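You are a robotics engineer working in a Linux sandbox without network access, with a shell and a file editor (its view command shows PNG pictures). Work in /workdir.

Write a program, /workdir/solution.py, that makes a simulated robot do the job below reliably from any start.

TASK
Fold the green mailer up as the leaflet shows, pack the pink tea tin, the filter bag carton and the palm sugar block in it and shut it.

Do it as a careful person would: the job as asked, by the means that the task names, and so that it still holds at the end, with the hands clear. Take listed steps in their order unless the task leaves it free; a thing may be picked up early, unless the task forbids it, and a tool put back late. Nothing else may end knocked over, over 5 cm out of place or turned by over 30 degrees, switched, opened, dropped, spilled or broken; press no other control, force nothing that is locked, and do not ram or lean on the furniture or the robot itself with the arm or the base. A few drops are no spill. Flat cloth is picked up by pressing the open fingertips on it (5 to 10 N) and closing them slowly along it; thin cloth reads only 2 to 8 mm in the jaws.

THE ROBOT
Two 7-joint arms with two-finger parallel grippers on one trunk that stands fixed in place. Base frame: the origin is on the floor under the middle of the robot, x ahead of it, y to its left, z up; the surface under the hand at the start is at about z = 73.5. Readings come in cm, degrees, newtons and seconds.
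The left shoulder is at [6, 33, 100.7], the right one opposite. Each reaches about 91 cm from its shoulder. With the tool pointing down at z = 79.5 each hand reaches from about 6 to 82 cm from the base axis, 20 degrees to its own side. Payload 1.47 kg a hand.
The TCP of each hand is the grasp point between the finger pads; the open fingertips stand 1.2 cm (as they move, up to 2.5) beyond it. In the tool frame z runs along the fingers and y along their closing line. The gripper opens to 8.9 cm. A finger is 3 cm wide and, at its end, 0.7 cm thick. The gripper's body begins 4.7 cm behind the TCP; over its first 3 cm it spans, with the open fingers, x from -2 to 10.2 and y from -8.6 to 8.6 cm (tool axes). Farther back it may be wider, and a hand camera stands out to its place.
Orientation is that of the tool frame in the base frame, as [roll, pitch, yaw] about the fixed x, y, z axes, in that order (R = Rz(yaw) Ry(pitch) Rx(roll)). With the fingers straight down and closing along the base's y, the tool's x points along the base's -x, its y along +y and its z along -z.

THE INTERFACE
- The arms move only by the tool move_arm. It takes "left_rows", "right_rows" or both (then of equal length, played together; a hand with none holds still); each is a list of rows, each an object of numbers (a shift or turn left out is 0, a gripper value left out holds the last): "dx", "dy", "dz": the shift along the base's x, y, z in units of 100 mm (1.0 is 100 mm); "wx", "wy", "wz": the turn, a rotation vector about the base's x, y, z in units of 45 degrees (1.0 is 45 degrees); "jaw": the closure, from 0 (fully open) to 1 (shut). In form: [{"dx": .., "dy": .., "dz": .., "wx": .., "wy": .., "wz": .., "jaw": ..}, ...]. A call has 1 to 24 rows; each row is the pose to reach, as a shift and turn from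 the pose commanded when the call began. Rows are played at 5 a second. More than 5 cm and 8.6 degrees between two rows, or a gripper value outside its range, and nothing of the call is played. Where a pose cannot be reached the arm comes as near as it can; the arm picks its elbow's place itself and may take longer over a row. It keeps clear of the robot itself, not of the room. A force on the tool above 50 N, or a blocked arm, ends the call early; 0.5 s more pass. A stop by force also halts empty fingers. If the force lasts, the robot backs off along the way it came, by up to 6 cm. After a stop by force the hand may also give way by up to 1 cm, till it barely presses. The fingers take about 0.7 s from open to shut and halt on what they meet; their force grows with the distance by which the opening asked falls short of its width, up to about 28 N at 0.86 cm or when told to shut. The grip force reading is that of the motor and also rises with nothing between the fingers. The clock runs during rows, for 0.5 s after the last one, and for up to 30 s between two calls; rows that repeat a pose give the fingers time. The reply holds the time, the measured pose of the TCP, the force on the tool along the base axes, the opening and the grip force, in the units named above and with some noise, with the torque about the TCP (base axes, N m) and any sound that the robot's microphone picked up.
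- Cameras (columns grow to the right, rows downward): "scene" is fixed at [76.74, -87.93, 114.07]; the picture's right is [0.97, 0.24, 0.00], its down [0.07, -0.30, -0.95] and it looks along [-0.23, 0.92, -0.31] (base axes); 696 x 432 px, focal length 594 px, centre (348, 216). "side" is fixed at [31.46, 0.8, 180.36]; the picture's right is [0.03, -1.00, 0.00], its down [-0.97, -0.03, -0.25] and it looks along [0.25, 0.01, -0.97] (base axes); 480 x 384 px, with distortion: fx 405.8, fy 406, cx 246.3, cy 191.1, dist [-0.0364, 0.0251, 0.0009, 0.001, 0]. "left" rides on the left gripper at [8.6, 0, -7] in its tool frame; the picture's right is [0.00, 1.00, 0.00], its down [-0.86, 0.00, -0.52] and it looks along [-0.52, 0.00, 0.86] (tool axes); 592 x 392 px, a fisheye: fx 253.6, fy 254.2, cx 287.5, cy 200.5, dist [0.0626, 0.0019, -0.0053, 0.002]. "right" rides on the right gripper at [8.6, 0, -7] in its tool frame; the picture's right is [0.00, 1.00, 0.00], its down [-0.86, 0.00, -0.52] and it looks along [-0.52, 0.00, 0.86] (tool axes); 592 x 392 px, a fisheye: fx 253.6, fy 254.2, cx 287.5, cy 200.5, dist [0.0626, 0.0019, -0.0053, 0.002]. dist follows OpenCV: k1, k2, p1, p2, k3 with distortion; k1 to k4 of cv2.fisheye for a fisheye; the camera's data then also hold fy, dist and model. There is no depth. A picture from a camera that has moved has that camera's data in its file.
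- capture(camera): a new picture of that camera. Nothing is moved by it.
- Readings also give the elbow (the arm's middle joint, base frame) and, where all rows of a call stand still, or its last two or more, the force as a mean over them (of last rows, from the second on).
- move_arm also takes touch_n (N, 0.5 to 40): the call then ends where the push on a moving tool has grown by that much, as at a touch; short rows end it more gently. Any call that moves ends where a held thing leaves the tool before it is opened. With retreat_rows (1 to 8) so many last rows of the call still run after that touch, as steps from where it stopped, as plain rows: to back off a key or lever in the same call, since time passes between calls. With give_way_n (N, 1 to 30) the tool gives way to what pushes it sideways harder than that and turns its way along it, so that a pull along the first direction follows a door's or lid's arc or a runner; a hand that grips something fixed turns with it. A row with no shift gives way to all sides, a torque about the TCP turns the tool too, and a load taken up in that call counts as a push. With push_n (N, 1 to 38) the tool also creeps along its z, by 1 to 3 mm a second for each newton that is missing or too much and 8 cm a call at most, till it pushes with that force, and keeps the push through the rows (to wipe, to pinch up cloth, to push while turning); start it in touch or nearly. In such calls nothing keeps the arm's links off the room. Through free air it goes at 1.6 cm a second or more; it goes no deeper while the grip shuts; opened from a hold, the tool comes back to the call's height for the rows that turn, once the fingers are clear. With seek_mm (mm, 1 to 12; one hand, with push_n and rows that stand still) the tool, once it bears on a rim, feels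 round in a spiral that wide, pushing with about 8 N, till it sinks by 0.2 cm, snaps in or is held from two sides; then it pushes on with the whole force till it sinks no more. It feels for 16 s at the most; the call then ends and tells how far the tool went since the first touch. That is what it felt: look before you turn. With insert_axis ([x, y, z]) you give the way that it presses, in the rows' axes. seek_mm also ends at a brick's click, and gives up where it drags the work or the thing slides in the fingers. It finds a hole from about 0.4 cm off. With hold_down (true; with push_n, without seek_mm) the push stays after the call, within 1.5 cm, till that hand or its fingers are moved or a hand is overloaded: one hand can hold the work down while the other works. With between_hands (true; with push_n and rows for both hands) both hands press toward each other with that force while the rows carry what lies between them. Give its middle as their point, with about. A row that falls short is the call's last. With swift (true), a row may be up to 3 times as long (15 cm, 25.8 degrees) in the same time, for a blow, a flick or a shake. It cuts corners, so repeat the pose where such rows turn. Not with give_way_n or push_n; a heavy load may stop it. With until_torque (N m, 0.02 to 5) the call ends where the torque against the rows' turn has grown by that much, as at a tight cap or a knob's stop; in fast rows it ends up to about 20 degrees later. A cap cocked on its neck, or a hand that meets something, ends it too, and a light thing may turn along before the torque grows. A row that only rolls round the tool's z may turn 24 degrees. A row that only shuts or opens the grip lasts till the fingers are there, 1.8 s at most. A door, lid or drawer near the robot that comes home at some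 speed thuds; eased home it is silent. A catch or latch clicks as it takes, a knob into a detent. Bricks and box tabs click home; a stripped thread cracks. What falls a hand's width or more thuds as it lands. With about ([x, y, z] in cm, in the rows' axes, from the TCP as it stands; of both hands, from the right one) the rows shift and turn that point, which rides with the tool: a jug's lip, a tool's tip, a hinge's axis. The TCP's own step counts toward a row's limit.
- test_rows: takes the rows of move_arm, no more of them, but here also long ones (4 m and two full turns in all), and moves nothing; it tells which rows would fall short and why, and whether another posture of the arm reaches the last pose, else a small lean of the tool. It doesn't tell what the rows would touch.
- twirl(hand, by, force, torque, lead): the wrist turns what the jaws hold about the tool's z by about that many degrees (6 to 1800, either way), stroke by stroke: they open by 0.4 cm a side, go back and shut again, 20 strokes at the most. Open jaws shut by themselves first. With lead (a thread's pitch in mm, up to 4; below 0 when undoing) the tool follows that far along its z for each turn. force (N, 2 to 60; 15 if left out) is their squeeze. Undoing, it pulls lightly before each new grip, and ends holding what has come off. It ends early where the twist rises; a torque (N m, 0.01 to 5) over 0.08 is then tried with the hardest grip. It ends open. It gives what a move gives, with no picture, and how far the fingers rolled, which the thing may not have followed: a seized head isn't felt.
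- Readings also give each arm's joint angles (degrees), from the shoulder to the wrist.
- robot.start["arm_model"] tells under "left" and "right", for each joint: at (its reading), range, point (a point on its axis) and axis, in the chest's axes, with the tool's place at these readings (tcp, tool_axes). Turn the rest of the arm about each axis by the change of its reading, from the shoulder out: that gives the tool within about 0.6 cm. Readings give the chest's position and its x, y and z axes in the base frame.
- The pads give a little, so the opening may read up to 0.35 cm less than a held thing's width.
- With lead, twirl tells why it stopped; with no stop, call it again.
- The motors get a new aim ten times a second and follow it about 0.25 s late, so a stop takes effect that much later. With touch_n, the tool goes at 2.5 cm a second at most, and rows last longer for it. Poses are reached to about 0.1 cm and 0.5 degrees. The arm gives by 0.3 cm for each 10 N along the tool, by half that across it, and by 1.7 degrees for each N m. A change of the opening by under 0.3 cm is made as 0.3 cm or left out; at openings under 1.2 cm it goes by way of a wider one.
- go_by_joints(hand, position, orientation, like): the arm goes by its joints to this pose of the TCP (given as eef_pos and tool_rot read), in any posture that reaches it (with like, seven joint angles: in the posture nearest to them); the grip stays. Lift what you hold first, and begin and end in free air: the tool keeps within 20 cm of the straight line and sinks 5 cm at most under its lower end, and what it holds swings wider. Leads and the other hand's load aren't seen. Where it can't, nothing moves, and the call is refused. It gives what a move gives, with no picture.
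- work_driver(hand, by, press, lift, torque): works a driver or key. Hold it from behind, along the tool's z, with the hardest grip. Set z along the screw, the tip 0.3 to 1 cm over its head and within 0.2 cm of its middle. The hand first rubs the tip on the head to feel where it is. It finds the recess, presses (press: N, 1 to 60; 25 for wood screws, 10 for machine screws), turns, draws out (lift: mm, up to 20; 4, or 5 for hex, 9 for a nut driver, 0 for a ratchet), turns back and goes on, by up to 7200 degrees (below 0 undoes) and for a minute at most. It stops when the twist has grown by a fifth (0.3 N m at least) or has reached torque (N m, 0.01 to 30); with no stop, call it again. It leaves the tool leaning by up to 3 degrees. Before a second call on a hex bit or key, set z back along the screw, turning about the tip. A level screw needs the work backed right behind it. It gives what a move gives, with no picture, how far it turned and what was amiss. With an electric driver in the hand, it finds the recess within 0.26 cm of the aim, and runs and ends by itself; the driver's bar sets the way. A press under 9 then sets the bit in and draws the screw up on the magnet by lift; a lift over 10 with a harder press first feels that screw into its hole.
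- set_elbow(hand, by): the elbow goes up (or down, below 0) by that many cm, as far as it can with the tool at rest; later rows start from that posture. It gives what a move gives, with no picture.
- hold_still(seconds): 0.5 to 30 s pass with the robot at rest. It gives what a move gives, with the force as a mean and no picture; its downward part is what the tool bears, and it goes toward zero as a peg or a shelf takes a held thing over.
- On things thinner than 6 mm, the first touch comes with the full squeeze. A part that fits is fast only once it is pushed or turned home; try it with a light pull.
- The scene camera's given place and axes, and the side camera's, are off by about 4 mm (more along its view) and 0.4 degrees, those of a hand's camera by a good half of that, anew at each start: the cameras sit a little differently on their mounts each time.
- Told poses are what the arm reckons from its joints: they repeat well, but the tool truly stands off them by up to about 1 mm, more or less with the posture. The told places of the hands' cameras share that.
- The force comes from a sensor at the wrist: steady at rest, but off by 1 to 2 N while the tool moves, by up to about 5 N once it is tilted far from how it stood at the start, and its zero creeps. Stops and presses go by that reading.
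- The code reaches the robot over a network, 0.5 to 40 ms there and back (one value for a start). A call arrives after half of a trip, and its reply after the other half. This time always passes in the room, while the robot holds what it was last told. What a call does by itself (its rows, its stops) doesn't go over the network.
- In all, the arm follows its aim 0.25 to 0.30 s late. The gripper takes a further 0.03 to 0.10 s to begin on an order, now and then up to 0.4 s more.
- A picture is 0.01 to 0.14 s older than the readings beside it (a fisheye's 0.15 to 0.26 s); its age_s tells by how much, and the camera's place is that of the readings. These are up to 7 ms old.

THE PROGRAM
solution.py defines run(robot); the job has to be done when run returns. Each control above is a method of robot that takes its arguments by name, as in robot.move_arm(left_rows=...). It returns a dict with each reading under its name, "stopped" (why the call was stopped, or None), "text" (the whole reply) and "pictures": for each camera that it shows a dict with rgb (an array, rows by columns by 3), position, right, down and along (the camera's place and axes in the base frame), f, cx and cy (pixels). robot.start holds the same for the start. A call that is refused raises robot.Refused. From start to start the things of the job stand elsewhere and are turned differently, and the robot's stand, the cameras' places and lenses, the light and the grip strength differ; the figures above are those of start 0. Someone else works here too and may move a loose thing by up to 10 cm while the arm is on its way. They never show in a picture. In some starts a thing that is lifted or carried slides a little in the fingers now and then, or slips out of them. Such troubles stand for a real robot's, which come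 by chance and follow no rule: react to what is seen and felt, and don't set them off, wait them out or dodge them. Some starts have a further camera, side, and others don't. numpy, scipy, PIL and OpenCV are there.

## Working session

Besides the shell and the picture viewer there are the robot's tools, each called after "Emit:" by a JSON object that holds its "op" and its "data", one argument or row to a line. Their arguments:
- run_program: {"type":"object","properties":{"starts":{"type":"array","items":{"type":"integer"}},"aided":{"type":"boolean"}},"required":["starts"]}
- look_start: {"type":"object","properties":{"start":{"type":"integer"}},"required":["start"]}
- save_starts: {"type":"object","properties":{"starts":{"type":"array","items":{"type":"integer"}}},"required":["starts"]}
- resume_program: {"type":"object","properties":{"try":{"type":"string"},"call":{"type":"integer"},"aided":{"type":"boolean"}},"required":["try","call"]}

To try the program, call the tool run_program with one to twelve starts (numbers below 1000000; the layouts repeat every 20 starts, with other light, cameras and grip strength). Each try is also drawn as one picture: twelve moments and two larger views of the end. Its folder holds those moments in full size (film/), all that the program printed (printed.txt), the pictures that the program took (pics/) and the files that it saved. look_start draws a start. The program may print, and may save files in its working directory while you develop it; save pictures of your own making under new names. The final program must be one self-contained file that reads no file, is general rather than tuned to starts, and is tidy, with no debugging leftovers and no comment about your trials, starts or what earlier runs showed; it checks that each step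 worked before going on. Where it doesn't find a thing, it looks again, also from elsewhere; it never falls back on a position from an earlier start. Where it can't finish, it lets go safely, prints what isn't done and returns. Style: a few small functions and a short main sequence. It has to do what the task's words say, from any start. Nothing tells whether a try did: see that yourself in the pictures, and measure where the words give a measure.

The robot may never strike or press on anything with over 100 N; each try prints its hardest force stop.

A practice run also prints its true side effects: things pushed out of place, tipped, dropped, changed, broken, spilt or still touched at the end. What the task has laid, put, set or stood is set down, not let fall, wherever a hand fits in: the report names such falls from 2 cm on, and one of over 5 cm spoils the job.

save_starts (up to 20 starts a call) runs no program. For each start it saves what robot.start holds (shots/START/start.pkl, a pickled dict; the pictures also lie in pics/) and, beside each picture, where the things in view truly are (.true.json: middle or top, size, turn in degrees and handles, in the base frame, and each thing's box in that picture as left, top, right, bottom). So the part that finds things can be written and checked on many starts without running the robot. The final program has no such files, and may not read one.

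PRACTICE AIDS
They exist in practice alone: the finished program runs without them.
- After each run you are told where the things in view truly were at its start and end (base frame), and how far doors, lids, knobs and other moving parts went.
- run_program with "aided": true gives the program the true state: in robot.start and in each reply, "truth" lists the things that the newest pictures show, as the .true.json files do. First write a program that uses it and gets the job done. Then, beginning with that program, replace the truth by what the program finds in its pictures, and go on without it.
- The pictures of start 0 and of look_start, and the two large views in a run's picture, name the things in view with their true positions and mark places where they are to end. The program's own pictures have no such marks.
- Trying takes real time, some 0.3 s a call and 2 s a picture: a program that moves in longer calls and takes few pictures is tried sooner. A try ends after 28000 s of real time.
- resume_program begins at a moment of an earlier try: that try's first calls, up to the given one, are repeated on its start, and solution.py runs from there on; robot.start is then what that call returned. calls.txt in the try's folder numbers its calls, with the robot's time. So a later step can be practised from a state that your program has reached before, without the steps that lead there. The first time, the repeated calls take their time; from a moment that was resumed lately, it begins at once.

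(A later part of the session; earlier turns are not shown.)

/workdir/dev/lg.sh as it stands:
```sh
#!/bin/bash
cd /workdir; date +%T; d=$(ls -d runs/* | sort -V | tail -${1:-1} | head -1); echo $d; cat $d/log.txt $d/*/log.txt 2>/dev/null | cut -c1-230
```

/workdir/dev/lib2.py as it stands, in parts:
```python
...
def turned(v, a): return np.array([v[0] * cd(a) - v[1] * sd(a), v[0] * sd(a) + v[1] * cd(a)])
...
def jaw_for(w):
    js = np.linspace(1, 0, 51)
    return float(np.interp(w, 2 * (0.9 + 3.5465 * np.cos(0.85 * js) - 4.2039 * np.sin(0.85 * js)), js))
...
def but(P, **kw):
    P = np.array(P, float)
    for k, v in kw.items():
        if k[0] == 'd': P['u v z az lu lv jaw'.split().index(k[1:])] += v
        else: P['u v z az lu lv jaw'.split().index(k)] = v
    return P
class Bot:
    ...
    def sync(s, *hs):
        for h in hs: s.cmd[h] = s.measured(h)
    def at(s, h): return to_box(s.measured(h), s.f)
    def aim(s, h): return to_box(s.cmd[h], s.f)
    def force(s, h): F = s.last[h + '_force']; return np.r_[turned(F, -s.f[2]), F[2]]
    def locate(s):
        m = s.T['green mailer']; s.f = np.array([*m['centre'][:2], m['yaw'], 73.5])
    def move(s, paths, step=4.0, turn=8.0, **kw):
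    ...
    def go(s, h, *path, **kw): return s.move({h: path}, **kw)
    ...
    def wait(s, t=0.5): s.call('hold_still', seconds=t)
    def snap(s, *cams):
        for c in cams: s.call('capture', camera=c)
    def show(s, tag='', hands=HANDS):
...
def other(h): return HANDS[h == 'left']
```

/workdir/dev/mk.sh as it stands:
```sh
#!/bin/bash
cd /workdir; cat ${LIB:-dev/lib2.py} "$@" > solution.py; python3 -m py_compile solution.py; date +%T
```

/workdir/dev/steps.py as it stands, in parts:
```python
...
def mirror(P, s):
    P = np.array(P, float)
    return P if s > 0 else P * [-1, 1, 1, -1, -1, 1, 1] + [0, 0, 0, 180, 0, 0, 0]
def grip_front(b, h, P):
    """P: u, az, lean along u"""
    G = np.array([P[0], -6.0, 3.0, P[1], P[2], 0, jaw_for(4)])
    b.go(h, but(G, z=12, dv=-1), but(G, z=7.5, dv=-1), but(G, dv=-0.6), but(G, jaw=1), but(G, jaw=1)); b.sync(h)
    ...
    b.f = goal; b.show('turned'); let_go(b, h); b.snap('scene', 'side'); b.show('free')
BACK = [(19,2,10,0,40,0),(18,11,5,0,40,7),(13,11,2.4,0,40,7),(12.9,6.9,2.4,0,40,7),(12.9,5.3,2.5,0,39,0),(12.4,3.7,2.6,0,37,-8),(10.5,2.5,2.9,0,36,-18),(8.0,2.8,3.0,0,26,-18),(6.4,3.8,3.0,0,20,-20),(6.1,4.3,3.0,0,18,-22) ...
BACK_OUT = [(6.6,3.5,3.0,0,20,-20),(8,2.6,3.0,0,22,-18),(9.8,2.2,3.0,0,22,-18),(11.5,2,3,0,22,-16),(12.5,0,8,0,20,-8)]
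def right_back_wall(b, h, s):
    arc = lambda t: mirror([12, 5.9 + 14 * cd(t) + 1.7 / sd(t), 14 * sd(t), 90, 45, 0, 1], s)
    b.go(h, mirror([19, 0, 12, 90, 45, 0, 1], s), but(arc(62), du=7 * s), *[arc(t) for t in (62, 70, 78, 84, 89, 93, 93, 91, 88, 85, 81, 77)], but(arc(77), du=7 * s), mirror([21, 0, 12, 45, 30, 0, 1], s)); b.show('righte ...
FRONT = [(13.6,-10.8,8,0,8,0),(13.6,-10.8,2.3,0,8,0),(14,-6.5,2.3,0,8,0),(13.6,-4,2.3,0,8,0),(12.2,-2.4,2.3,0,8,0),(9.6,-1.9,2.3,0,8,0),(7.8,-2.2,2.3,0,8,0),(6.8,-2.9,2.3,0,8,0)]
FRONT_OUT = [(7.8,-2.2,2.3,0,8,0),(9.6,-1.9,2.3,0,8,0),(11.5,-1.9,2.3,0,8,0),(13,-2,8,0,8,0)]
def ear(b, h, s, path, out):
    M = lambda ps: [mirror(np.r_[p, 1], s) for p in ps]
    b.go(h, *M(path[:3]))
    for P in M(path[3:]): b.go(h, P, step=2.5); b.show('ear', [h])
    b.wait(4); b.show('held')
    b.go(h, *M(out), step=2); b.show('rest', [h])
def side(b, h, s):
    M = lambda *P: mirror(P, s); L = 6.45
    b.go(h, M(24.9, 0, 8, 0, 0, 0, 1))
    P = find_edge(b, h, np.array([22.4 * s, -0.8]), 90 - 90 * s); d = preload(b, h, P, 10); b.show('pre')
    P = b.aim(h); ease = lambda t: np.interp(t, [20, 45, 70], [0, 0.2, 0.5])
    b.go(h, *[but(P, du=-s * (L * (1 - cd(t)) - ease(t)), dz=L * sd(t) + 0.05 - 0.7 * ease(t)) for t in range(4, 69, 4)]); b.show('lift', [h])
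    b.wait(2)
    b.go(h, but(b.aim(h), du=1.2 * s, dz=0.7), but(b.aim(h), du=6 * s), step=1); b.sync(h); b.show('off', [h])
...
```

```bash
cd /workdir && dev/lg.sh | sed 's/ R[BF]E=[-0-9.]*//g'
```

```text
15:55:40
runs/031_start16
#3 36s over: R[-2.34,-2.72,2.04] F[-1.5,-6.7,5.8] | box 0.1,0.1,0.0 y0 | FW=152.1 LFE=-48.7
#4 38s rest: R[-2.49,-11.88,9.47] F[0.2,-0.1,-0.2] | box 0.1,0.1,0.0 y0 | FW=88.7 LFE=-23.9
#16 57s pre: L[-10.87,23.61,0.06] F[-0.4,8.6,0.0] R[-17.37,0.23,0.44] F[-3.6,-6.0,19.9] | box -0.1,-0.1,0.9 y0 t2 | FW=88.7 LFE=-23.9 LIW=-10.6 LOW=-5.2 LWT=-10.1
#17 61s lift: L[-10.91,17.09,13.04] F[-0.3,2.4,0.8] | box -0.1,-0.1,0.6 y0 t2 | BW=44.2 FW=88.7 LFE=-23.9 LIW=-12.0 LLW=7.6 LOW=-3.1 LWT=-10.9 lid=12.8
#19 65s off: L[-18.82,23.08,13.01] F[-0.1,-0.1,-0.1] R[-17.47,0.25,0.37] F[-4.3,-5.3,22.6] | box -0.1,-0.1,0.7 y0 t3 | BW=12.4 FW=88.7 LFE=-23.9 LIW=-11.2 LOW=-5.0 LWT=-10.6 lid=-1.2
#20 68s under: L[-2.96,27.90,2.76] F[0.6,-1.5,-0.1] R[-17.39,0.36,0.36] F[-4.2,-4.5,20.5] | box 0.0,0.0,0.7 y0 t3 | BW=15.7 FW=88.7 LFE=-23.9 LIW=-11.2 LOW=-5.1 LWT=-10.6
#21 70s fold: L[-3.00,7.35,20.49] F[0.9,-0.6,0.1] | box 0.0,0.0,1.1 y0 t1 | BW=83.5 FW=88.7 LFE=-23.9 LIW=-10.4 LOW=-5.3 LWT=-9.8 lid=10.1 TF=2.5
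#22 71s fold: L[-2.97,4.10,3.63] F[0.7,-0.2,2.5] | box -0.0,-0.1,0.3 y-1 t1 | BW=131.2 FW=88.6 LBE=-2.3 LFE=-23.9 LIW=-14.4 LOW=1.8 LWT=-12.4 lid=1.1
#23 73s fold: L[-2.83,2.95,2.47] F[-6.0,8.7,24.0] | box 0.1,-0.5,0.0 y-2 | BW=143.8 FW=88.5 LBE=-13.1 LFE=-23.9 LIW=-17.8 LOW=6.3 LWT=-12.2 lid=1.0
#24 80s over: L[-2.82,2.60,1.96] F[-2.1,2.6,13.1] R[-17.41,0.39,0.32] F[-3.8,-5.4,22.1] | box 0.1,-0.5,0.0 y-2 | BW=151.1 FW=88.5 LBE=-39.0 LFE=-23.9 LIW=-18.0 LOW=6.3 LWT=-12.2
#25 82s rest: L[-2.94,8.29,4.52] F[1.0,-1.0,-0.1] R[-17.42,0.39,0.32] F[-4.4,-5.1,21.8] | box 0.1,-0.5,0.5 y-2 t2 | BW=87.2 LBE=-16.5 LFE=-23.9 LIW=-15.4 LOW=-2.3 LWT=-8.9
#29 84s done: L[-2.93,14.33,10.47] F[1.1,-1.2,-0.1] R[-17.19,0.21,2.32] F[0.3,0.1,0.1] | box 0.3,-0.5,0.1 y-2 | BW=87.1 FW=88.5 LBE=-16.5 LFE=-23.9 LIW=-6.4 LOW=1.2
#32 95s gripped: L[0.04,28.01,25.00] F[-0.1,0.1,0.1] R[-1.94,-6.04,2.98] F[0.2,0.2,0.5] | box 0.1,-0.2,0.1 y0 | BW=85.3 FW=90.1 LBE=-16.5 LFE=-23.9 LOW=1.4
#33 99s turned: L[-19.01,2.54,25.00] F[-0.1,-0.3,0.1] R[-1.94,-6.07,3.08] F[-0.1,-0.1,0.1] | box 0.2,-0.2,0.1 y0 | BW=83.2 FW=89.7 LBE=-16.5 LFE=-23.9 LOW=2.0
#36 101s free: L[-19.01,2.54,24.99] F[-0.2,-0.3,0.1] R[-2.00,-6.10,10.03] F[-0.2,-0.2,-0.3] | box 0.2,-0.2,0.1 y0 | BW=83.1 FW=88.8 LBE=-16.5 LFE=-23.9 LOW=2.0
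#38 105s held: L[-19.21,2.69,24.95] F[-0.0,-0.1,0.0] R[3.91,-5.87,2.92] F[4.2,-3.2,12.2] | box -0.2,0.0,0.1 y0 | BW=82.2 FW=89.9 LFE=-23.9
#40 108s ear: L[-12.83,6.88,2.44] F[1.2,1.5,0.0] | box -0.1,0.0,0.1 y0 | BW=84.4 FW=89.8 LBE=9.6 LIW=-5.0 LOW=1.9
#41 109s ear: L[-12.93,5.25,2.47] F[0.7,2.2,-0.2] | box -0.1,0.0,0.1 y0 | BW=92.4 FW=90.1 LBE=25.6 LFE=-23.9 LIW=-4.6 LOW=1.4 LWT=1.3
#42 110s ear: L[-12.88,4.17,2.88] F[-3.9,8.5,2.4] | box -0.2,-0.2,0.3 y1 t2 | BW=95.3 FW=91.9 LBE=33.9 LFE=-23.9 LIW=-2.9 LOW=-1.0 LWT=3.2
#43 111s ear: L[-10.49,2.45,2.86] F[0.2,1.8,-1.1] | box -0.1,-0.1,0.1 y0 | BW=91.0 FW=90.0 LBE=90.4 LFE=-23.9 LIW=-3.8 LWT=1.9
#44 112s ear: L[-7.98,2.70,2.95] F[-0.3,1.0,-0.4] | box -0.1,0.0,0.1 y0 | BW=86.1 FW=89.8 LBE=130.0 LFE=-23.9 LIW=-4.1 LOW=1.2 LWT=1.5
#45 113s ear: L[-6.43,3.77,2.98] F[0.1,0.2,-0.7] | box -0.1,0.0,0.1 y0 | BW=77.2 FW=89.8 LBE=149.8 LFE=-23.9 LOW=1.2 LWT=1.5
#46 114s ear: L[-6.04,4.30,2.94] F[0.4,0.7,-0.4] | box -0.1,0.0,0.0 y0 | BW=73.6 FW=89.8 LBE=155.3 LFE=-23.9 LOW=1.2 LWT=1.5
#47 118s held: L[-6.06,4.29,2.96] F[0.3,0.7,-0.2] R[4.02,-5.86,2.88] F[2.5,-2.0,11.0] | box -0.1,0.0,0.0 y0 | BW=73.2 FW=89.8 LBE=154.7 LFE=-23.9 LOW=1.2 LWT=1.5
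#48 120s rest: L[-12.46,-0.06,7.98] F[0.8,1.3,0.3] | box -0.1,0.0,0.1 y0 | BW=73.2 FW=89.8 LBE=89.6 LFE=-23.9 LIW=-4.2 LOW=1.2 LWT=1.5
#50 123s ear: L[-13.62,-4.04,2.27] F[0.2,-0.9,0.2] | box -0.1,0.1,0.1 y0 | BW=73.2 FW=89.7 LBE=89.6 LFE=39.5 LIW=-4.2 LOW=1.3 LWT=1.4
#51 124s ear: L[-12.19,-2.45,2.29] F[-0.6,-0.6,0.3] | box -0.1,0.1,0.1 y0 | BW=73.2 FW=89.7 LBE=89.6 LFE=68.9 LIW=-4.2 LOW=1.3 LWT=1.4
#52 125s ear: L[-9.59,-1.91,2.31] F[-0.9,-0.3,0.8] | box -0.1,0.1,0.1 y0 | BW=73.2 FW=89.6 LBE=89.6 LFE=108.9 LIW=-4.3 LOW=1.3 LWT=1.4
#53 126s ear: L[-7.79,-2.20,2.32] F[-0.5,0.5,0.0] | box -0.1,0.1,0.1 y0 | BW=73.2 FW=89.6 LBE=89.6 LFE=135.0 LIW=-4.3 LOW=1.3 LWT=1.4
#54 126s ear: L[-6.77,-2.95,2.30] F[-0.5,0.9,0.4] | box -0.1,0.1,0.1 y0 | BW=73.2 FW=89.6 LBE=89.6 LFE=153.7 LIW=-4.3 LOW=1.3 LWT=1.4
#55 131s held: L[-6.78,-2.95,2.27] F[-0.2,0.9,-0.3] R[3.97,-5.85,2.84] F[1.7,-1.6,12.5] | box -0.1,0.0,0.1 y0 | BW=73.2 FW=89.6 LBE=89.6 LFE=153.2 LIW=-4.3 LOW=1.3 LWT=1.4
#56 133s rest: L[-13.05,-2.02,8.00] F[0.5,0.2,0.0] | box -0.1,0.0,0.1 y0 | BW=73.2 FW=89.7 LBE=89.6 LFE=88.4 LIW=-4.3 LOW=1.3 LWT=1.4
#65 142s pre: L[-23.86,-0.66,0.27] F[-9.5,1.1,0.2] R[4.11,-5.80,2.79] F[4.0,-2.2,12.5] | box 0.0,0.1,0.1 y0 | BW=73.2 FW=89.8 LBE=89.6 LFE=88.3 LIW=-5.1 LOW=2.2 LWT=1.2
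#66 146s lift: L[-19.84,-0.65,6.04] F[-3.0,-0.5,3.3] | box 0.1,0.1,0.0 y0 | BW=73.2 FW=89.8 LBE=89.6 LFE=88.3 LIW=54.1 LWT=15.0
#68 150s off: L[-25.63,-0.67,5.83] F[0.1,-0.0,0.2] | box 0.1,0.1,0.1 y0 | BW=73.2 FW=89.7 LFE=88.3 LIW=26.7 LWT=1.3
#70 159s righted: L[-20.98,-0.14,12.01] F[0.9,0.6,-0.2] | box 0.0,0.1,0.1 y0 | BW=87.4 FW=89.6 LFE=88.3 LIW=26.7 LLW=1.5 LWT=1.3 lid=1.1
#72 160s turned: L[-23.57,-0.13,1.55] F[0.5,1.1,0.2] | box 0.0,0.0,0.1 y0 | BW=87.2 FW=89.5 LFE=88.3 LIW=26.7 LWT=1.3 lid=1.1
#74 164s sweep: L[-10.20,-0.11,9.79] F[-1.1,-0.4,0.7] | box 0.0,0.0,0.0 y0 | BW=86.6 FW=89.5 LBE=89.6 LFE=88.7 LIW=56.9 LLW=1.5 LOW=79.2 LWT=13.9 lid=1.0
#75 165s sweep: L[-8.38,-0.03,8.50] F[-1.3,2.0,1.4] | box 0.0,0.0,0.1 y0 | BW=86.6 FW=89.5 LBE=90.0 LFE=90.0 LIW=67.2 LLW=1.5 LOW=90.4 LWT=15.1 lid=1.0
#76 166s sweep: L[-8.05,-0.09,6.99] F[-1.1,0.8,1.5] | box 0.0,0.0,0.0 y0 | BW=86.6 FW=89.5 LBE=90.0 LFE=90.0 LIW=90.5 LLW=1.5 LOW=90.4 LWT=15.5 lid=1.0
#77 168s sweep: L[-7.83,-0.03,6.05] F[-0.7,0.4,0.9] | box 0.0,0.0,0.0 y0 | BW=86.6 FW=89.5 LBE=89.8 LFE=89.6 LIW=103.7 LLW=1.5 LOW=90.0 LWT=13.5 lid=1.0
#78 169s sweep: L[-7.42,-0.04,4.88] F[-0.1,1.1,0.1] | box 0.0,0.0,0.1 y0 | BW=86.6 FW=89.5 LBE=89.6 LFE=89.5 LIW=114.8 LLW=1.5 LOW=89.5 LWT=12.7 lid=1.0
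#79 170s sweep: L[-7.48,-0.06,3.27] F[-2.1,0.9,1.8] | box 0.0,0.0,0.0 y0 | BW=86.6 FW=89.5 LBE=90.0 LFE=90.0 LIW=128.8 LLW=1.5 LOW=90.4 LWT=12.0 lid=1.0
#81 171s pinch 3.23: L[-7.92,-0.03,3.20] F[-2.9,1.9,0.2] | box 0.0,0.0,0.0 y0 | BW=86.6 FW=89.5 LBE=90.0 LFE=90.0 LIW=137.3 LLW=1.5 LOW=90.4 LWT=11.1 lid=1.0
#82 173s pinch 2.44: L[-8.38,-0.07,3.24] F[1.5,0.8,-0.9] | box -0.1,0.0,0.1 y0 | BW=86.6 FW=89.5 LBE=90.1 LFE=90.1 LIW=136.3 LLW=1.5 LOW=90.4 LWT=20.6 lid=1.0
#83 174s pinch 1.88: L[-8.69,-0.02,3.25] F[3.4,-0.3,-1.0] | box -0.2,0.1,0.1 y0 | BW=86.6 FW=89.6 LBE=90.1 LFE=90.1 LIW=132.5 LLW=1.5 LOW=90.5 LWT=31.5
#84 175s pinch 1.27: L[-9.04,0.00,3.24] F[1.1,-0.7,-1.0] | box -0.2,0.1,0.1 y0 | BW=86.7 FW=89.6 LBE=90.0 LFE=90.1 LIW=126.5 LLW=1.5 LOW=90.5 LWT=46.8
#85 177s pinch 0.92: L[-9.22,0.01,3.25] F[-3.5,0.8,-1.0] | box -0.2,0.1,0.1 y0 | BW=86.8 FW=89.7 LBE=90.0 LFE=89.9 LIW=122.5 LLW=1.5 LOW=90.5 LWT=56.8
#89 179s held: L[-9.21,0.03,3.23] F[-3.5,-0.3,-0.3] R[3.87,-5.82,2.69] F[0.3,0.4,12.7] | box -0.2,0.1,0.1 y0 | BW=86.8 FW=89.6 LBE=89.9 LFE=89.9 LIW=121.2 LLW=1.5 LOW=90.4 LWT=58.3
#93 182s free: L[-9.05,-3.02,10.10] F[-0.3,0.5,-0.5] R[3.84,-5.86,2.67] F[0.6,-0.8,13.8] | box -0.2,0.0,0.1 y0 | BW=85.0 FW=89.4 LBE=89.1 LFE=88.4 LIW=77.2 LLW=1.4 LOW=51.8 LWT=29.9
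```

```bash
cd /workdir && tail -12 runs/031_start16/calls.txt | tr '\n' ';'; cat > dev/e15.py <<'EOF'
def run(robot):
    b = Bot(robot); h = 'left'; b.jaw[h] = 1; b.sync(h); b.snap('scene', 'side'); b.locate(); b.show('start')
    P = b.at(h)
    for dz in (0.2, 0.4, 0.6, 0.8, 1.0, 1.3):
        ok = b.go(h, but(P, dz=-dz), step=0.1); b.show('down %.2f' % b.last[h + '_opening'], [h])
        if not ok or b.force(h)[2] > 35: break
    b.wait(2); b.snap('scene', 'side', h); b.show('held')
    b.sync(h); P = b.at(h)
    b.go(h, but(P, jaw=jaw_for(3)), but(P, jaw=jaw_for(3)), but(P, jaw=jaw_for(3), dv=-3, z=10)); b.snap('scene', 'side', h); b.show('free')
EOF
dev/mk.sh dev/steps.py dev/e15.py
```

```text
96 173.1 s move_arm;97 173.8 s move_arm;98 175.1 s move_arm;99 176.6 s move_arm;100 179.1 s hold_still;101 179.1 s capture;102 179.1 s capture;103 179.1 s capture;104 182.1 s move_arm;105 182.1 s capture;106 182.1 s capture;107 182.1 s capture;15:56:16
```

Emit:
{"op": "resume_program", "data": {
  "try": "031_start16",
  "call": 100,
  "aided": true
}}

```text
start 16: the program ran to its end; ended at 192 s after 16 calls; force stops 0; side effects: mailer front is still touched; picture: runs/032_start16/film.png
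truly, at the start (base frame, cm): green mailer middle [50.2, 12.3, 73.6], turned 1.0 degrees; pink tea tin middle [57.5, -29.0, 75.4], turned 13.0 degrees; green mailer inside top [50.2, 12.7, 73.8], turned 1.0 degrees; filter bag carton middle [56.1, -20.1, 75.3], turned 4.0 degrees; palm sugar block middle [54.7, -11.2, 75.3], turned 12.0 degrees; order board middle [56.1, -20.1, 73.9], turned 9.0 degrees; green mailer left outer wall middle [37.7, 12.0, 73.6], turned to -0.0 degrees (shut 90.0, open 0.0); green mailer left wall top middle [34.2, 11.9, 73.6], turned to -0.0 degrees (shut 90.0, open 0.0); green mailer left inner wall middle [30.8, 11.9, 73.6], turned to -0.0 degrees (shut 90.0, open 0.0); green mailer left back ear middle [38.4, 21.0, 73.6], turned to 0.0 degrees (shut 90.0, open 0.0); green mailer left front ear middle [38.8, 3.1, 73.6], turned to -0.0 degrees (shut 90.0, open 0.0); green mailer front wall middle [50.4, 3.3, 73.6], turned to 0.0 degrees (shut 90.0, open 0.0); green mailer back wall middle [50.0, 21.4, 73.6], turned to -0.0 degrees (shut 90.0, open 0.0); green mailer right front ear middle [62.0, 3.7, 73.6], turned to -0.0 degrees (shut 90.0, open 0.0); green mailer left lid wing middle [39.3, 30.1, 73.6], turned to 0.0 degrees (shut 90.0, open 0.0); green mailer lid middle [49.8, 30.3, 73.6], turned to -0.0 degrees (shut 90.0, open 0.0)
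truly, at the end (base frame, cm): green mailer middle [47.9, 21.2, 73.7], turned -90.0 degrees; pink tea tin middle [57.5, -29.0, 75.4], turned 13.0 degrees; green mailer inside top [48.3, 21.2, 73.8], turned -90.0 degrees; filter bag carton middle [56.1, -20.1, 75.3], turned 4.0 degrees; palm sugar block middle [54.7, -11.2, 75.3], turned 12.0 degrees; green mailer front wall middle [42.0, 21.2, 76.8], turned to 89.3 degrees (shut 90.0, open 0.0); green mailer left inner wall middle [47.9, 31.5, 80.2], turned to 77.1 degrees (shut 90.0, open 0.0); green mailer right front ear middle [41.0, 9.8, 76.7], turned to -23.8 degrees (shut 90.0, open 0.0); green mailer left front ear middle [44.6, 30.3, 76.7], turned to 88.4 degrees (shut 90.0, open 0.0); green mailer left wall top middle [47.9, 34.5, 79.0], turned to 34.2 degrees (shut 90.0, open 0.0); green mailer left outer wall middle [47.9, 32.5, 76.1], turned to 51.8 degrees (shut 90.0, open 0.0); green mailer right outer wall middle [48.0, 8.7, 73.7], turned to 0.6 degrees (shut 90.0, open 0.0); green mailer left back ear middle [51.4, 30.3, 76.9], turned to 89.0 degrees (shut 90.0, open 0.0); green mailer left lid wing middle [54.7, 31.8, 85.7], turned to 1.4 degrees (shut 90.0, open 0.0); green mailer right wall top middle [48.0, 5.3, 73.7], turned to 0.4 degrees (shut 90.0, open 0.0); green mailer back wall middle [54.1, 21.3, 76.8], turned to 84.9 degrees (shut 90.0, open 0.0)
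truly, parts that move: green mailer left outer wall turns from 90 (shut) to 0 (open) degrees: -0 at the start, -5.4 to 90.5 on the way, 51.8 at the end; green mailer left wall top turns from 90 (shut) to 0 (open) degrees: -0 at the start, -12.4 to 61 on the way, 34.2 at the end; green mailer left inner wall turns from 90 (shut) to 0 (open) degrees: -0 at the start, -18 to 137.3 on the way, 77.1 at the end; green mailer left back ear turns from 90 (shut) to 0 (open) degrees: 0 at the start, -39 to 155.3 on the way, 89 at the end; green mailer left front ear turns from 90 (shut) to 0 (open) degrees: -0 at the start, -48.7 to 153.7 on the way, 88.4 at the end; green mailer front wall turns from 90 (shut) to 0 (open) degrees: 0 at the start, 0 to 152.1 on the way, 89.3 at the end; green mailer back wall turns from 90 (shut) to 0 (open) degrees: -0 at the start, -0.6 to 151.1 on the way, 84.9 at the end; green mailer right front ear turns from 90 (shut) to 0 (open) degrees: -0 at the start, -48.7 to -0 on the way, -23.8 at the end
```

```bash
cd /workdir && dev/lg.sh | sed 's/ R[BF]E=[-0-9.]*//g'
```

```text
15:58:35
runs/032_start16
#2 179s start: L[-8.98,-0.07,3.25] F[-3.5,-0.3,-0.3] R[4.07,-5.92,2.69] F[0.3,0.4,12.7] | box 0.0,0.0,0.1 y0 | BW=86.8 FW=89.6 LBE=89.9 LFE=89.9 LIW=121.2 LLW=1.5 LOW=90.4 LWT=58.3
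#3 180s down 0.92: L[-8.97,-0.07,3.24] F[-2.6,-1.1,5.0] | box 0.0,0.0,0.0 y0 | BW=86.8 FW=89.6 LBE=89.9 LFE=89.9 LIW=121.0 LLW=1.5 LOW=90.4 LWT=58.5
#4 181s down 0.92: L[-8.97,-0.06,3.24] F[-2.6,-2.7,8.9] | box 0.0,0.0,0.0 y0 | BW=86.8 FW=89.6 LBE=89.9 LFE=89.9 LIW=120.6 LLW=1.5 LOW=90.4 LWT=58.9
#5 182s down 0.92: L[-8.97,-0.05,3.22] F[-2.5,-5.7,14.1] | box 0.0,0.0,0.0 y0 | BW=86.8 FW=89.6 LBE=89.9 LFE=89.9 LIW=120.3 LLW=1.5 LOW=90.4 LWT=59.3
#6 183s down 0.92: L[-8.97,-0.04,3.20] F[-3.5,-8.7,21.1] | box 0.0,0.0,0.0 y0 | BW=86.8 FW=89.6 LBE=89.9 LFE=89.9 LIW=119.9 LLW=1.5 LOW=90.4 LWT=59.6
#7 184s down 0.92: L[-8.96,-0.04,3.21] F[-4.5,-10.9,26.0] | box 0.0,0.0,0.0 y0 | BW=86.9 FW=89.6 LBE=90.0 LFE=90.0 LIW=119.6 LLW=1.5 LOW=90.4 LWT=60.0
#8 185s down 0.92: L[-8.98,0.03,3.09] F[-4.6,-12.1,30.9] | box 0.1,-0.0,0.0 y0 | BW=86.9 FW=89.5 LBE=90.0 LFE=90.0 LIW=119.1 LLW=1.5 LOW=90.4 LWT=60.5
#12 187s held: L[-8.97,0.06,3.06] F[-4.3,-11.0,29.3] R[4.07,-5.90,2.66] F[0.7,0.5,12.3] | box 0.1,-0.0,0.0 y0 | BW=86.9 FW=89.4 LBE=90.0 LFE=89.9 LIW=118.6 LLW=1.5 LOW=90.4 LWT=61.0
#16 192s free: L[-8.79,-3.16,8.86] F[-0.4,0.4,-0.8] R[3.98,-5.94,2.62] F[-0.2,-0.4,12.8] | box -0.0,-0.1,0.1 y0 | BW=84.9 FW=89.3 LBE=89.0 LFE=88.4 LIW=77.1 LLW=1.4 LOW=51.8 LWT=34.2
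```

```bash
cd /workdir
python3 - <<'EOF'
s=open('dev/steps.py').read()
a=s.index("def side(b, h, s):")
s=s[:a]+"""def tilted(P, s, a):
    q = turned([P[0] - 9.3 * s, P[2]], -a * s)
    return but(P, u=q[0] + 9.3 * s, z=q[1], dlu=a * s)
def roll(b, h, s):
    M = lambda *P: mirror(P, s); o = other(h); G = b.aim(o)
    b.move({h: [M(25.5, 0, 7, 90, 30, -10, 1), M(25, 0, 1.3, 90, 30, -10, 1)], o: [G, tilted(G, -s, 7.5)]}); b.snap('scene'); b.show('tilted')
    b.go(h, M(21.7, 0, 1.4, 90, 30, -10, 1), step=1.5); b.show('under', [h])
    b.move({h: [M(21.1, 0, 2.6, 90, 30, -10, 1)], o: [G]}, turn=3); b.show('down')
    for u, z, lu, lv, w in ((19.9, 4.8, 25, -15, 0), (18.2, 7, 20, -20, 0), (15.8, 9, 12, -25, 1.5), (13.5, 10, 5, -28, 3.5), (12, 9.8, 3, -28, 4.5), (10.2, 9.5, 0, -28, 5), (8.5, 8.3, 0, -28, 5), (8, 7, 0, -28, 5), (7.8, 6, 0, -28, 5), (7.5, 4.8, 0, -28, 4.8), (7.5, 3.2, 0, -28, 4.4)):
        if not b.go(h, M(u, 0, z, 90, lu, lv, jaw_for(w)), step=1.5, **({'touch_n': 25} if z < 8 and u < 9 else {})): b.show('stop'); return
        b.show('sweep', [h])
    b.snap('scene')
    for w in (3.5, 2.6, 1.9, 1.3, 0):
        b.go(h, M(min(9.45 - (w - 0.25) / 2, 9), 0, 3.2, 90, 0, -28, jaw_for(w))); b.show('pinch %.2f' % b.last[h + '_opening'], [h])
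    b.wait(2); b.snap('scene', 'side', h); b.show('held')
    b.go(h, M(8.97, 0, 3.2, 90, 0, -28, jaw_for(3)), M(8.97, 0, 3.2, 90, 0, -28, jaw_for(3)), M(8.97, -3, 10, 90, 0, -28, jaw_for(3))); b.snap('scene', 'side', h); b.show('free')
"""
s=s.replace("(13,11,2.4,0,40,7),(12.9,6.9,2.4,0,40,7),(12.9,5.3,2.5,0,39,0),(12.4,3.7,2.6,0,37,-8),(10.5,2.5,2.9,0,36,-18),(8.0,2.8,3.0,0,26,-18)","(13.6,11,1.7,0,40,7),(13.6,6.9,1.7,0,40,7),(13.5,5.0,1.7,0,39,0),(12.9,3.4,1.8,0,37,-8),(10.8,2.3,2.3,0,36,-17),(8.0,2.8,2.8,0,26,-18)")
open('dev/steps.py','w').write(s)
EOF
cat > dev/e13.py <<'EOF'
def run(robot):
    b = Bot(robot); b.snap('side'); b.locate()
    grip_front(b, 'right', (4, 0, 25)); b.show('held'); b.snap('scene'); b.locate()
    ear(b, 'left', -1, BACK, BACK_OUT); ear(b, 'left', -1, FRONT, FRONT_OUT); b.snap('scene', 'side')
    right_back_wall(b, 'left', -1); b.locate(); roll(b, 'left', -1)
EOF
dev/mk.sh dev/steps.py dev/e13.py
```

```text
16:00:26
```

Emit:
{"op": "resume_program", "data": {
  "try": "031_start16",
  "call": 50,
  "aided": true
}}

```text
start 16: the program ran to its end; ended at 169 s after 54 calls; force stops 0; side effects: mailer front is still touched; picture: runs/033_start16/film.png
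truly, at the start (base frame, cm): green mailer middle [50.2, 12.3, 73.6], turned 1.0 degrees; pink tea tin middle [57.5, -29.0, 75.4], turned 13.0 degrees; green mailer inside top [50.2, 12.7, 73.8], turned 1.0 degrees; filter bag carton middle [56.1, -20.1, 75.3], turned 4.0 degrees; palm sugar block middle [54.7, -11.2, 75.3], turned 12.0 degrees; order board middle [56.1, -20.1, 73.9], turned 9.0 degrees; green mailer left outer wall middle [37.7, 12.0, 73.6], turned to -0.0 degrees (shut 90.0, open 0.0); green mailer left wall top middle [34.2, 11.9, 73.6], turned to -0.0 degrees (shut 90.0, open 0.0); green mailer left inner wall middle [30.8, 11.9, 73.6], turned to -0.0 degrees (shut 90.0, open 0.0); green mailer left back ear middle [38.4, 21.0, 73.6], turned to 0.0 degrees (shut 90.0, open 0.0); green mailer left front ear middle [38.8, 3.1, 73.6], turned to -0.0 degrees (shut 90.0, open 0.0); green mailer front wall middle [50.4, 3.3, 73.6], turned to 0.0 degrees (shut 90.0, open 0.0); green mailer back wall middle [50.0, 21.4, 73.6], turned to -0.0 degrees (shut 90.0, open 0.0); green mailer right front ear middle [62.0, 3.7, 73.6], turned to -0.0 degrees (shut 90.0, open 0.0); green mailer left lid wing middle [39.3, 30.1, 73.6], turned to 0.0 degrees (shut 90.0, open 0.0); green mailer lid middle [49.8, 30.3, 73.6], turned to -0.0 degrees (shut 90.0, open 0.0)
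truly, at the end (base frame, cm): green mailer middle [47.7, 20.9, 73.7], turned -90.0 degrees; pink tea tin middle [57.5, -29.0, 75.4], turned 13.0 degrees; green mailer inside top [48.1, 20.9, 73.8], turned -90.0 degrees; filter bag carton middle [56.1, -20.1, 75.3], turned 4.0 degrees; palm sugar block middle [54.7, -11.2, 75.3], turned 12.0 degrees; green mailer front wall middle [41.8, 21.0, 76.8], turned to 90.0 degrees (shut 90.0, open 0.0); green mailer right front ear middle [40.7, 9.6, 76.7], turned to -23.6 degrees (shut 90.0, open 0.0); green mailer left wall top middle [47.7, 30.0, 80.0], turned to 80.3 degrees (shut 90.0, open 0.0); green mailer left inner wall middle [47.7, 29.6, 77.0], turned to 98.9 degrees (shut 90.0, open 0.0); green mailer left outer wall middle [47.7, 30.3, 76.8], turned to 89.6 degrees (shut 90.0, open 0.0); green mailer left lid wing middle [54.0, 31.5, 85.8], turned to 1.2 degrees (shut 90.0, open 0.0); green mailer right outer wall middle [47.7, 8.4, 73.7], turned to 0.6 degrees (shut 90.0, open 0.0); green mailer left back ear middle [51.1, 29.9, 76.8], turned to 89.5 degrees (shut 90.0, open 0.0); green mailer back wall middle [53.7, 20.9, 76.8], turned to 87.8 degrees (shut 90.0, open 0.0); green mailer right wall top middle [47.7, 4.9, 73.8], turned to 0.4 degrees (shut 90.0, open 0.0); green mailer lid middle [54.0, 20.9, 85.7], turned to 0.5 degrees (shut 90.0, open 0.0)
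truly, parts that move: green mailer left outer wall turns from 90 (shut) to 0 (open) degrees: -0 at the start, -5.4 to 90.4 on the way, 89.6 at the end; green mailer left wall top turns from 90 (shut) to 0 (open) degrees: -0 at the start, -12.4 to 98.5 on the way, 80.3 at the end; green mailer left inner wall turns from 90 (shut) to 0 (open) degrees: -0 at the start, -18 to 98.9 on the way, 98.9 at the end; green mailer left back ear turns from 90 (shut) to 0 (open) degrees: 0 at the start, -39 to 152.5 on the way, 89.5 at the end; green mailer left front ear turns from 90 (shut) to 0 (open) degrees: -0 at the start, -48.7 to 151.9 on the way, 89.5 at the end; green mailer front wall turns from 90 (shut) to 0 (open) degrees: 0 at the start, 0 to 152.1 on the way, 90 at the end; green mailer back wall turns from 90 (shut) to 0 (open) degrees: -0 at the start, -0.6 to 151.1 on the way, 87.8 at the end; green mailer right front ear turns from 90 (shut) to 0 (open) degrees: -0 at the start, -48.7 to -0 on the way, -23.6 at the end
```

```bash
cd /workdir && dev/lg.sh | sed 's/ R[BF]E=[-0-9.]*//g'
```

```text
16:02:48
runs/033_start16
#2 104s held: L[-19.19,2.73,24.95] F[-0.1,-0.1,0.0] R[4.03,-5.95,3.01] F[-0.0,-0.2,-0.2] | box -0.1,-0.1,0.1 y0 | BW=82.5 FW=89.8 LFE=-23.9
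#5 108s ear: L[-13.61,6.81,1.69] F[1.7,1.4,-0.3] | box -0.1,-0.1,0.1 y0 | BW=82.5 FW=89.9 LBE=8.1 LIW=-5.0 LOW=1.9
#6 108s ear: L[-13.45,4.95,1.58] F[1.3,2.5,-0.7] | box -0.1,0.0,0.1 y1 | BW=88.6 FW=90.0 LBE=27.4 LFE=-23.9 LIW=-5.0 LOW=2.0
#7 109s ear: L[-12.91,3.35,1.73] F[0.4,3.2,-0.6] | box -0.1,-0.1,0.1 y1 | BW=92.0 FW=90.2 LBE=49.9 LFE=-23.9 LIW=-4.5 LOW=1.3 LWT=1.5
#8 110s ear: L[-10.83,2.26,2.30] F[0.4,1.9,-1.1] | box 0.0,0.0,0.1 y0 | BW=89.9 FW=89.9 LBE=84.3 LFE=-23.9 LIW=-4.5 LOW=1.4 LWT=1.4
#9 111s ear: L[-8.05,2.69,2.72] F[0.0,1.2,-0.5] | box 0.0,0.1,0.1 y0 | BW=85.6 FW=89.7 LBE=126.8 LFE=-23.9 LIW=-4.5 LOW=1.4 LWT=1.4
#10 112s ear: L[-6.37,3.74,2.96] F[0.1,0.5,0.3] | box 0.0,0.0,0.1 y0 | BW=76.7 FW=89.6 LBE=148.3 LFE=-23.9 LOW=1.4 LWT=1.4
#11 113s ear: L[-6.18,4.21,2.98] F[0.0,0.7,-0.1] | box 0.0,0.1,0.1 y0 | BW=73.2 FW=89.7 LBE=152.4 LFE=-23.9 LOW=1.4 LWT=1.4
#12 117s held: L[-6.17,4.19,2.96] F[0.1,0.6,-0.1] R[4.15,-5.86,3.02] F[0.6,0.3,0.2] | box 0.0,0.0,0.1 y0 | BW=73.2 FW=89.7 LBE=152.5 LFE=-23.9 LOW=1.4 LWT=1.4
#13 119s rest: L[-12.52,-0.07,7.96] F[0.8,0.9,-0.2] | box 0.0,0.0,0.1 y0 | BW=73.2 FW=89.7 LBE=88.4 LFE=-23.9 LIW=-4.5 LOW=1.4 LWT=1.4
#15 122s ear: L[-13.62,-4.14,2.26] F[-0.0,-0.8,0.2] | box 0.0,0.1,0.1 y0 | BW=73.5 FW=89.6 LBE=88.4 LFE=37.0 LIW=-4.5 LOW=1.4 LWT=1.4
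#16 123s ear: L[-12.18,-2.46,2.26] F[-0.6,-0.7,-0.1] | box 0.1,0.1,0.1 y0 | BW=73.5 FW=89.7 LBE=88.3 LFE=67.5 LIW=-4.5 LOW=1.4 LWT=1.4
#17 124s ear: L[-9.63,-1.91,2.25] F[-0.9,0.0,-0.1] | box 0.0,0.0,0.1 y0 | BW=73.6 FW=89.8 LBE=88.3 LFE=106.1 LIW=-4.5 LOW=1.4 LWT=1.4
#18 124s ear: L[-7.83,-2.29,2.29] F[-1.2,0.7,-0.3] | box 0.0,0.0,0.1 y0 | BW=73.6 FW=89.8 LBE=88.3 LFE=133.2 LIW=-4.5 LOW=1.4 LWT=1.4
#19 125s ear: L[-6.81,-2.98,2.27] F[-0.5,0.9,0.0] | box 0.0,0.0,0.1 y0 | BW=73.6 FW=89.8 LBE=88.3 LFE=151.9 LIW=-4.5 LOW=1.4 LWT=1.4
#20 130s held: L[-6.83,-2.96,2.27] F[-0.3,0.8,-0.1] R[4.15,-5.88,3.02] F[0.9,-0.9,0.2] | box 0.0,0.0,0.1 y0 | BW=73.6 FW=89.8 LBE=88.3 LFE=151.5 LIW=-4.5 LOW=1.4 LWT=1.4
#21 132s rest: L[-13.04,-2.10,7.95] F[0.1,0.1,0.0] | box 0.0,0.0,0.1 y0 | BW=73.7 FW=89.8 LBE=88.3 LFE=87.4 LIW=-4.5 LOW=1.4 LWT=1.4
#25 140s righted: L[-20.98,-0.12,11.89] F[1.1,0.9,0.0] | box 0.0,0.0,0.1 y0 | BW=85.5 FW=89.8 LFE=87.3 LIW=-4.5 LLW=1.2 LWT=1.4
#27 142s tilted: L[-25.07,-0.08,1.27] F[1.0,1.1,-0.3] R[4.61,-5.80,3.64] F[0.1,0.1,1.5] | box 0.1,0.1,1.3 y0 t7 | BW=84.8 FW=90.3 LFE=87.3 LIW=-4.5 LWT=1.2 ROW=6.7
#28 144s under: L[-21.71,-0.13,1.33] F[-1.0,1.2,-0.3] | box 0.2,0.1,1.3 y0 t7 | BW=84.8 FW=90.5 LBE=88.3 LFE=87.3 LIW=-4.5 LOW=3.4 LWT=1.4 ROW=6.7
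#29 145s down: L[-21.10,-0.03,2.56] F[-0.2,1.0,-0.8] R[4.17,-5.85,3.02] F[1.2,0.4,-0.1] | box 0.0,0.1,0.1 y0 | BW=84.6 FW=89.9 LBE=88.3 LFE=87.3 LIW=7.8 LOW=16.0 LWT=8.6
#30 146s sweep: L[-19.96,-0.12,4.76] F[-0.8,1.5,-0.2] | box 0.0,0.0,0.1 y0 | BW=84.4 FW=90.0 LBE=88.3 LFE=87.3 LIW=9.4 LLW=1.2 LOW=26.1 LWT=10.3
#31 147s sweep: L[-18.21,-0.07,6.96] F[-0.9,1.3,-0.3] | box 0.0,0.0,0.1 y0 | BW=84.3 FW=90.0 LBE=88.3 LFE=87.3 LIW=8.3 LLW=1.2 LOW=40.7 LWT=9.2
#32 148s sweep: L[-15.81,-0.10,8.97] F[-0.5,1.2,-1.3] | box 0.0,0.0,0.1 y0 | BW=84.2 FW=89.9 LBE=88.3 LFE=87.5 LIW=6.8 LLW=1.2 LOW=60.7 LWT=7.5
#33 149s sweep: L[-13.50,-0.13,9.94] F[-1.2,0.7,-0.5] | box 0.0,0.0,0.1 y0 | BW=84.1 FW=89.9 LBE=88.3 LFE=88.8 LIW=5.9 LLW=1.2 LOW=79.2 LWT=6.6
#34 150s sweep: L[-12.02,-0.06,9.79] F[-1.3,0.9,-0.5] | box 0.0,0.0,0.1 y0 | BW=84.0 FW=89.9 LBE=90.0 LFE=90.0 LIW=5.5 LLW=1.2 LOW=90.4 LWT=6.9
#35 151s sweep: L[-10.28,-0.04,9.51] F[-3.0,1.2,0.3] | box 0.1,0.1,0.1 y0 | BW=84.0 FW=89.9 LBE=90.5 LFE=90.1 LIW=13.2 LLW=1.2 LOW=90.4 LWT=23.1
#36 152s sweep: L[-8.51,-0.06,8.38] F[-2.7,2.0,1.2] | box 0.1,-0.0,0.1 y0 | FW=90.0 LBE=90.5 LFE=90.1 LIW=12.2 LLW=1.2 LOW=90.4 LWT=47.3
#37 154s sweep: L[-7.96,-0.06,6.96] F[-1.5,0.4,1.6] | box 0.0,0.0,0.0 y0 | BW=84.0 FW=90.0 LBE=90.0 LFE=90.0 LIW=10.9 LLW=1.2 LOW=90.4 LWT=77.3
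#38 154s sweep: L[-7.68,0.05,6.04] F[-0.2,1.2,3.1] | box 0.0,0.0,0.1 y0 | BW=84.1 FW=90.0 LBE=90.0 LFE=90.0 LIW=13.0 LLW=1.2 LOW=90.4 LWT=89.4
#39 157s sweep: L[-7.51,0.16,4.96] F[-1.6,2.9,4.8] | box -0.1,-0.1,0.1 y0 | BW=85.1 FW=90.2 LBE=90.0 LFE=90.0 LIW=28.7 LLW=1.2 LOW=90.4 LWT=95.1
#40 158s sweep: L[-7.61,0.09,3.34] F[-3.5,2.4,2.8] | box -0.0,-0.1,0.1 y0 | BW=85.7 FW=90.1 LBE=90.0 LFE=90.0 LIW=52.9 LLW=1.2 LOW=90.4 LWT=97.9
#42 159s pinch 3.28: L[-7.84,-0.03,3.20] F[-2.0,1.0,2.0] | box 0.0,0.0,0.1 y0 | BW=85.8 FW=90.1 LBE=89.9 LFE=89.9 LIW=50.5 LLW=1.2 LOW=90.3 LWT=98.2
#43 160s pinch 2.39: L[-8.30,-0.00,3.18] F[-2.0,2.0,0.6] | box 0.0,0.0,0.1 y0 | BW=85.9 FW=90.1 LBE=89.9 LFE=89.9 LIW=60.7 LLW=1.2 LOW=90.3 LWT=98.5
#44 161s pinch 2.24: L[-8.52,-0.10,3.23] F[0.0,2.3,1.1] | box -0.1,-0.1,0.1 y0 | BW=85.9 FW=90.4 LBE=89.4 LFE=89.5 LIW=64.7 LLW=1.2 LOW=89.1 LWT=96.8
#45 162s pinch 2.11: L[-8.70,-0.11,3.31] F[2.1,2.6,0.5] | box -0.2,-0.1,0.1 y0 | BW=85.9 FW=90.3 LBE=89.4 LFE=89.5 LIW=71.1 LLW=1.2 LOW=89.1 LWT=92.1
#46 163s pinch 2.04: L[-8.76,-0.09,3.32] F[2.5,1.6,1.1] | box -0.2,-0.1,0.1 y0 | BW=85.9 FW=90.2 LBE=89.4 LFE=89.5 LIW=74.3 LLW=1.2 LOW=89.0 LWT=89.8
#50 165s held: L[-8.90,-0.05,3.41] F[0.5,1.5,4.3] R[4.05,-5.92,3.01] F[-1.9,-1.8,0.3] | box -0.1,0.0,0.1 y0 | BW=85.8 FW=90.1 LBE=89.4 LFE=89.5 LIW=96.1 LLW=1.2 LOW=89.3 LWT=75.2
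   ! 51 heard: click, click
#54 169s free: L[-9.00,-3.01,9.98] F[-0.7,0.5,-0.8] R[4.07,-5.91,3.04] F[-0.3,-0.3,0.1] | box 0.0,0.0,0.1 y0 | BW=87.8 FW=90.0 LBE=89.5 LFE=89.5 LIW=98.9 LLW=1.2 LOW=89.6 LWT=80.3
```

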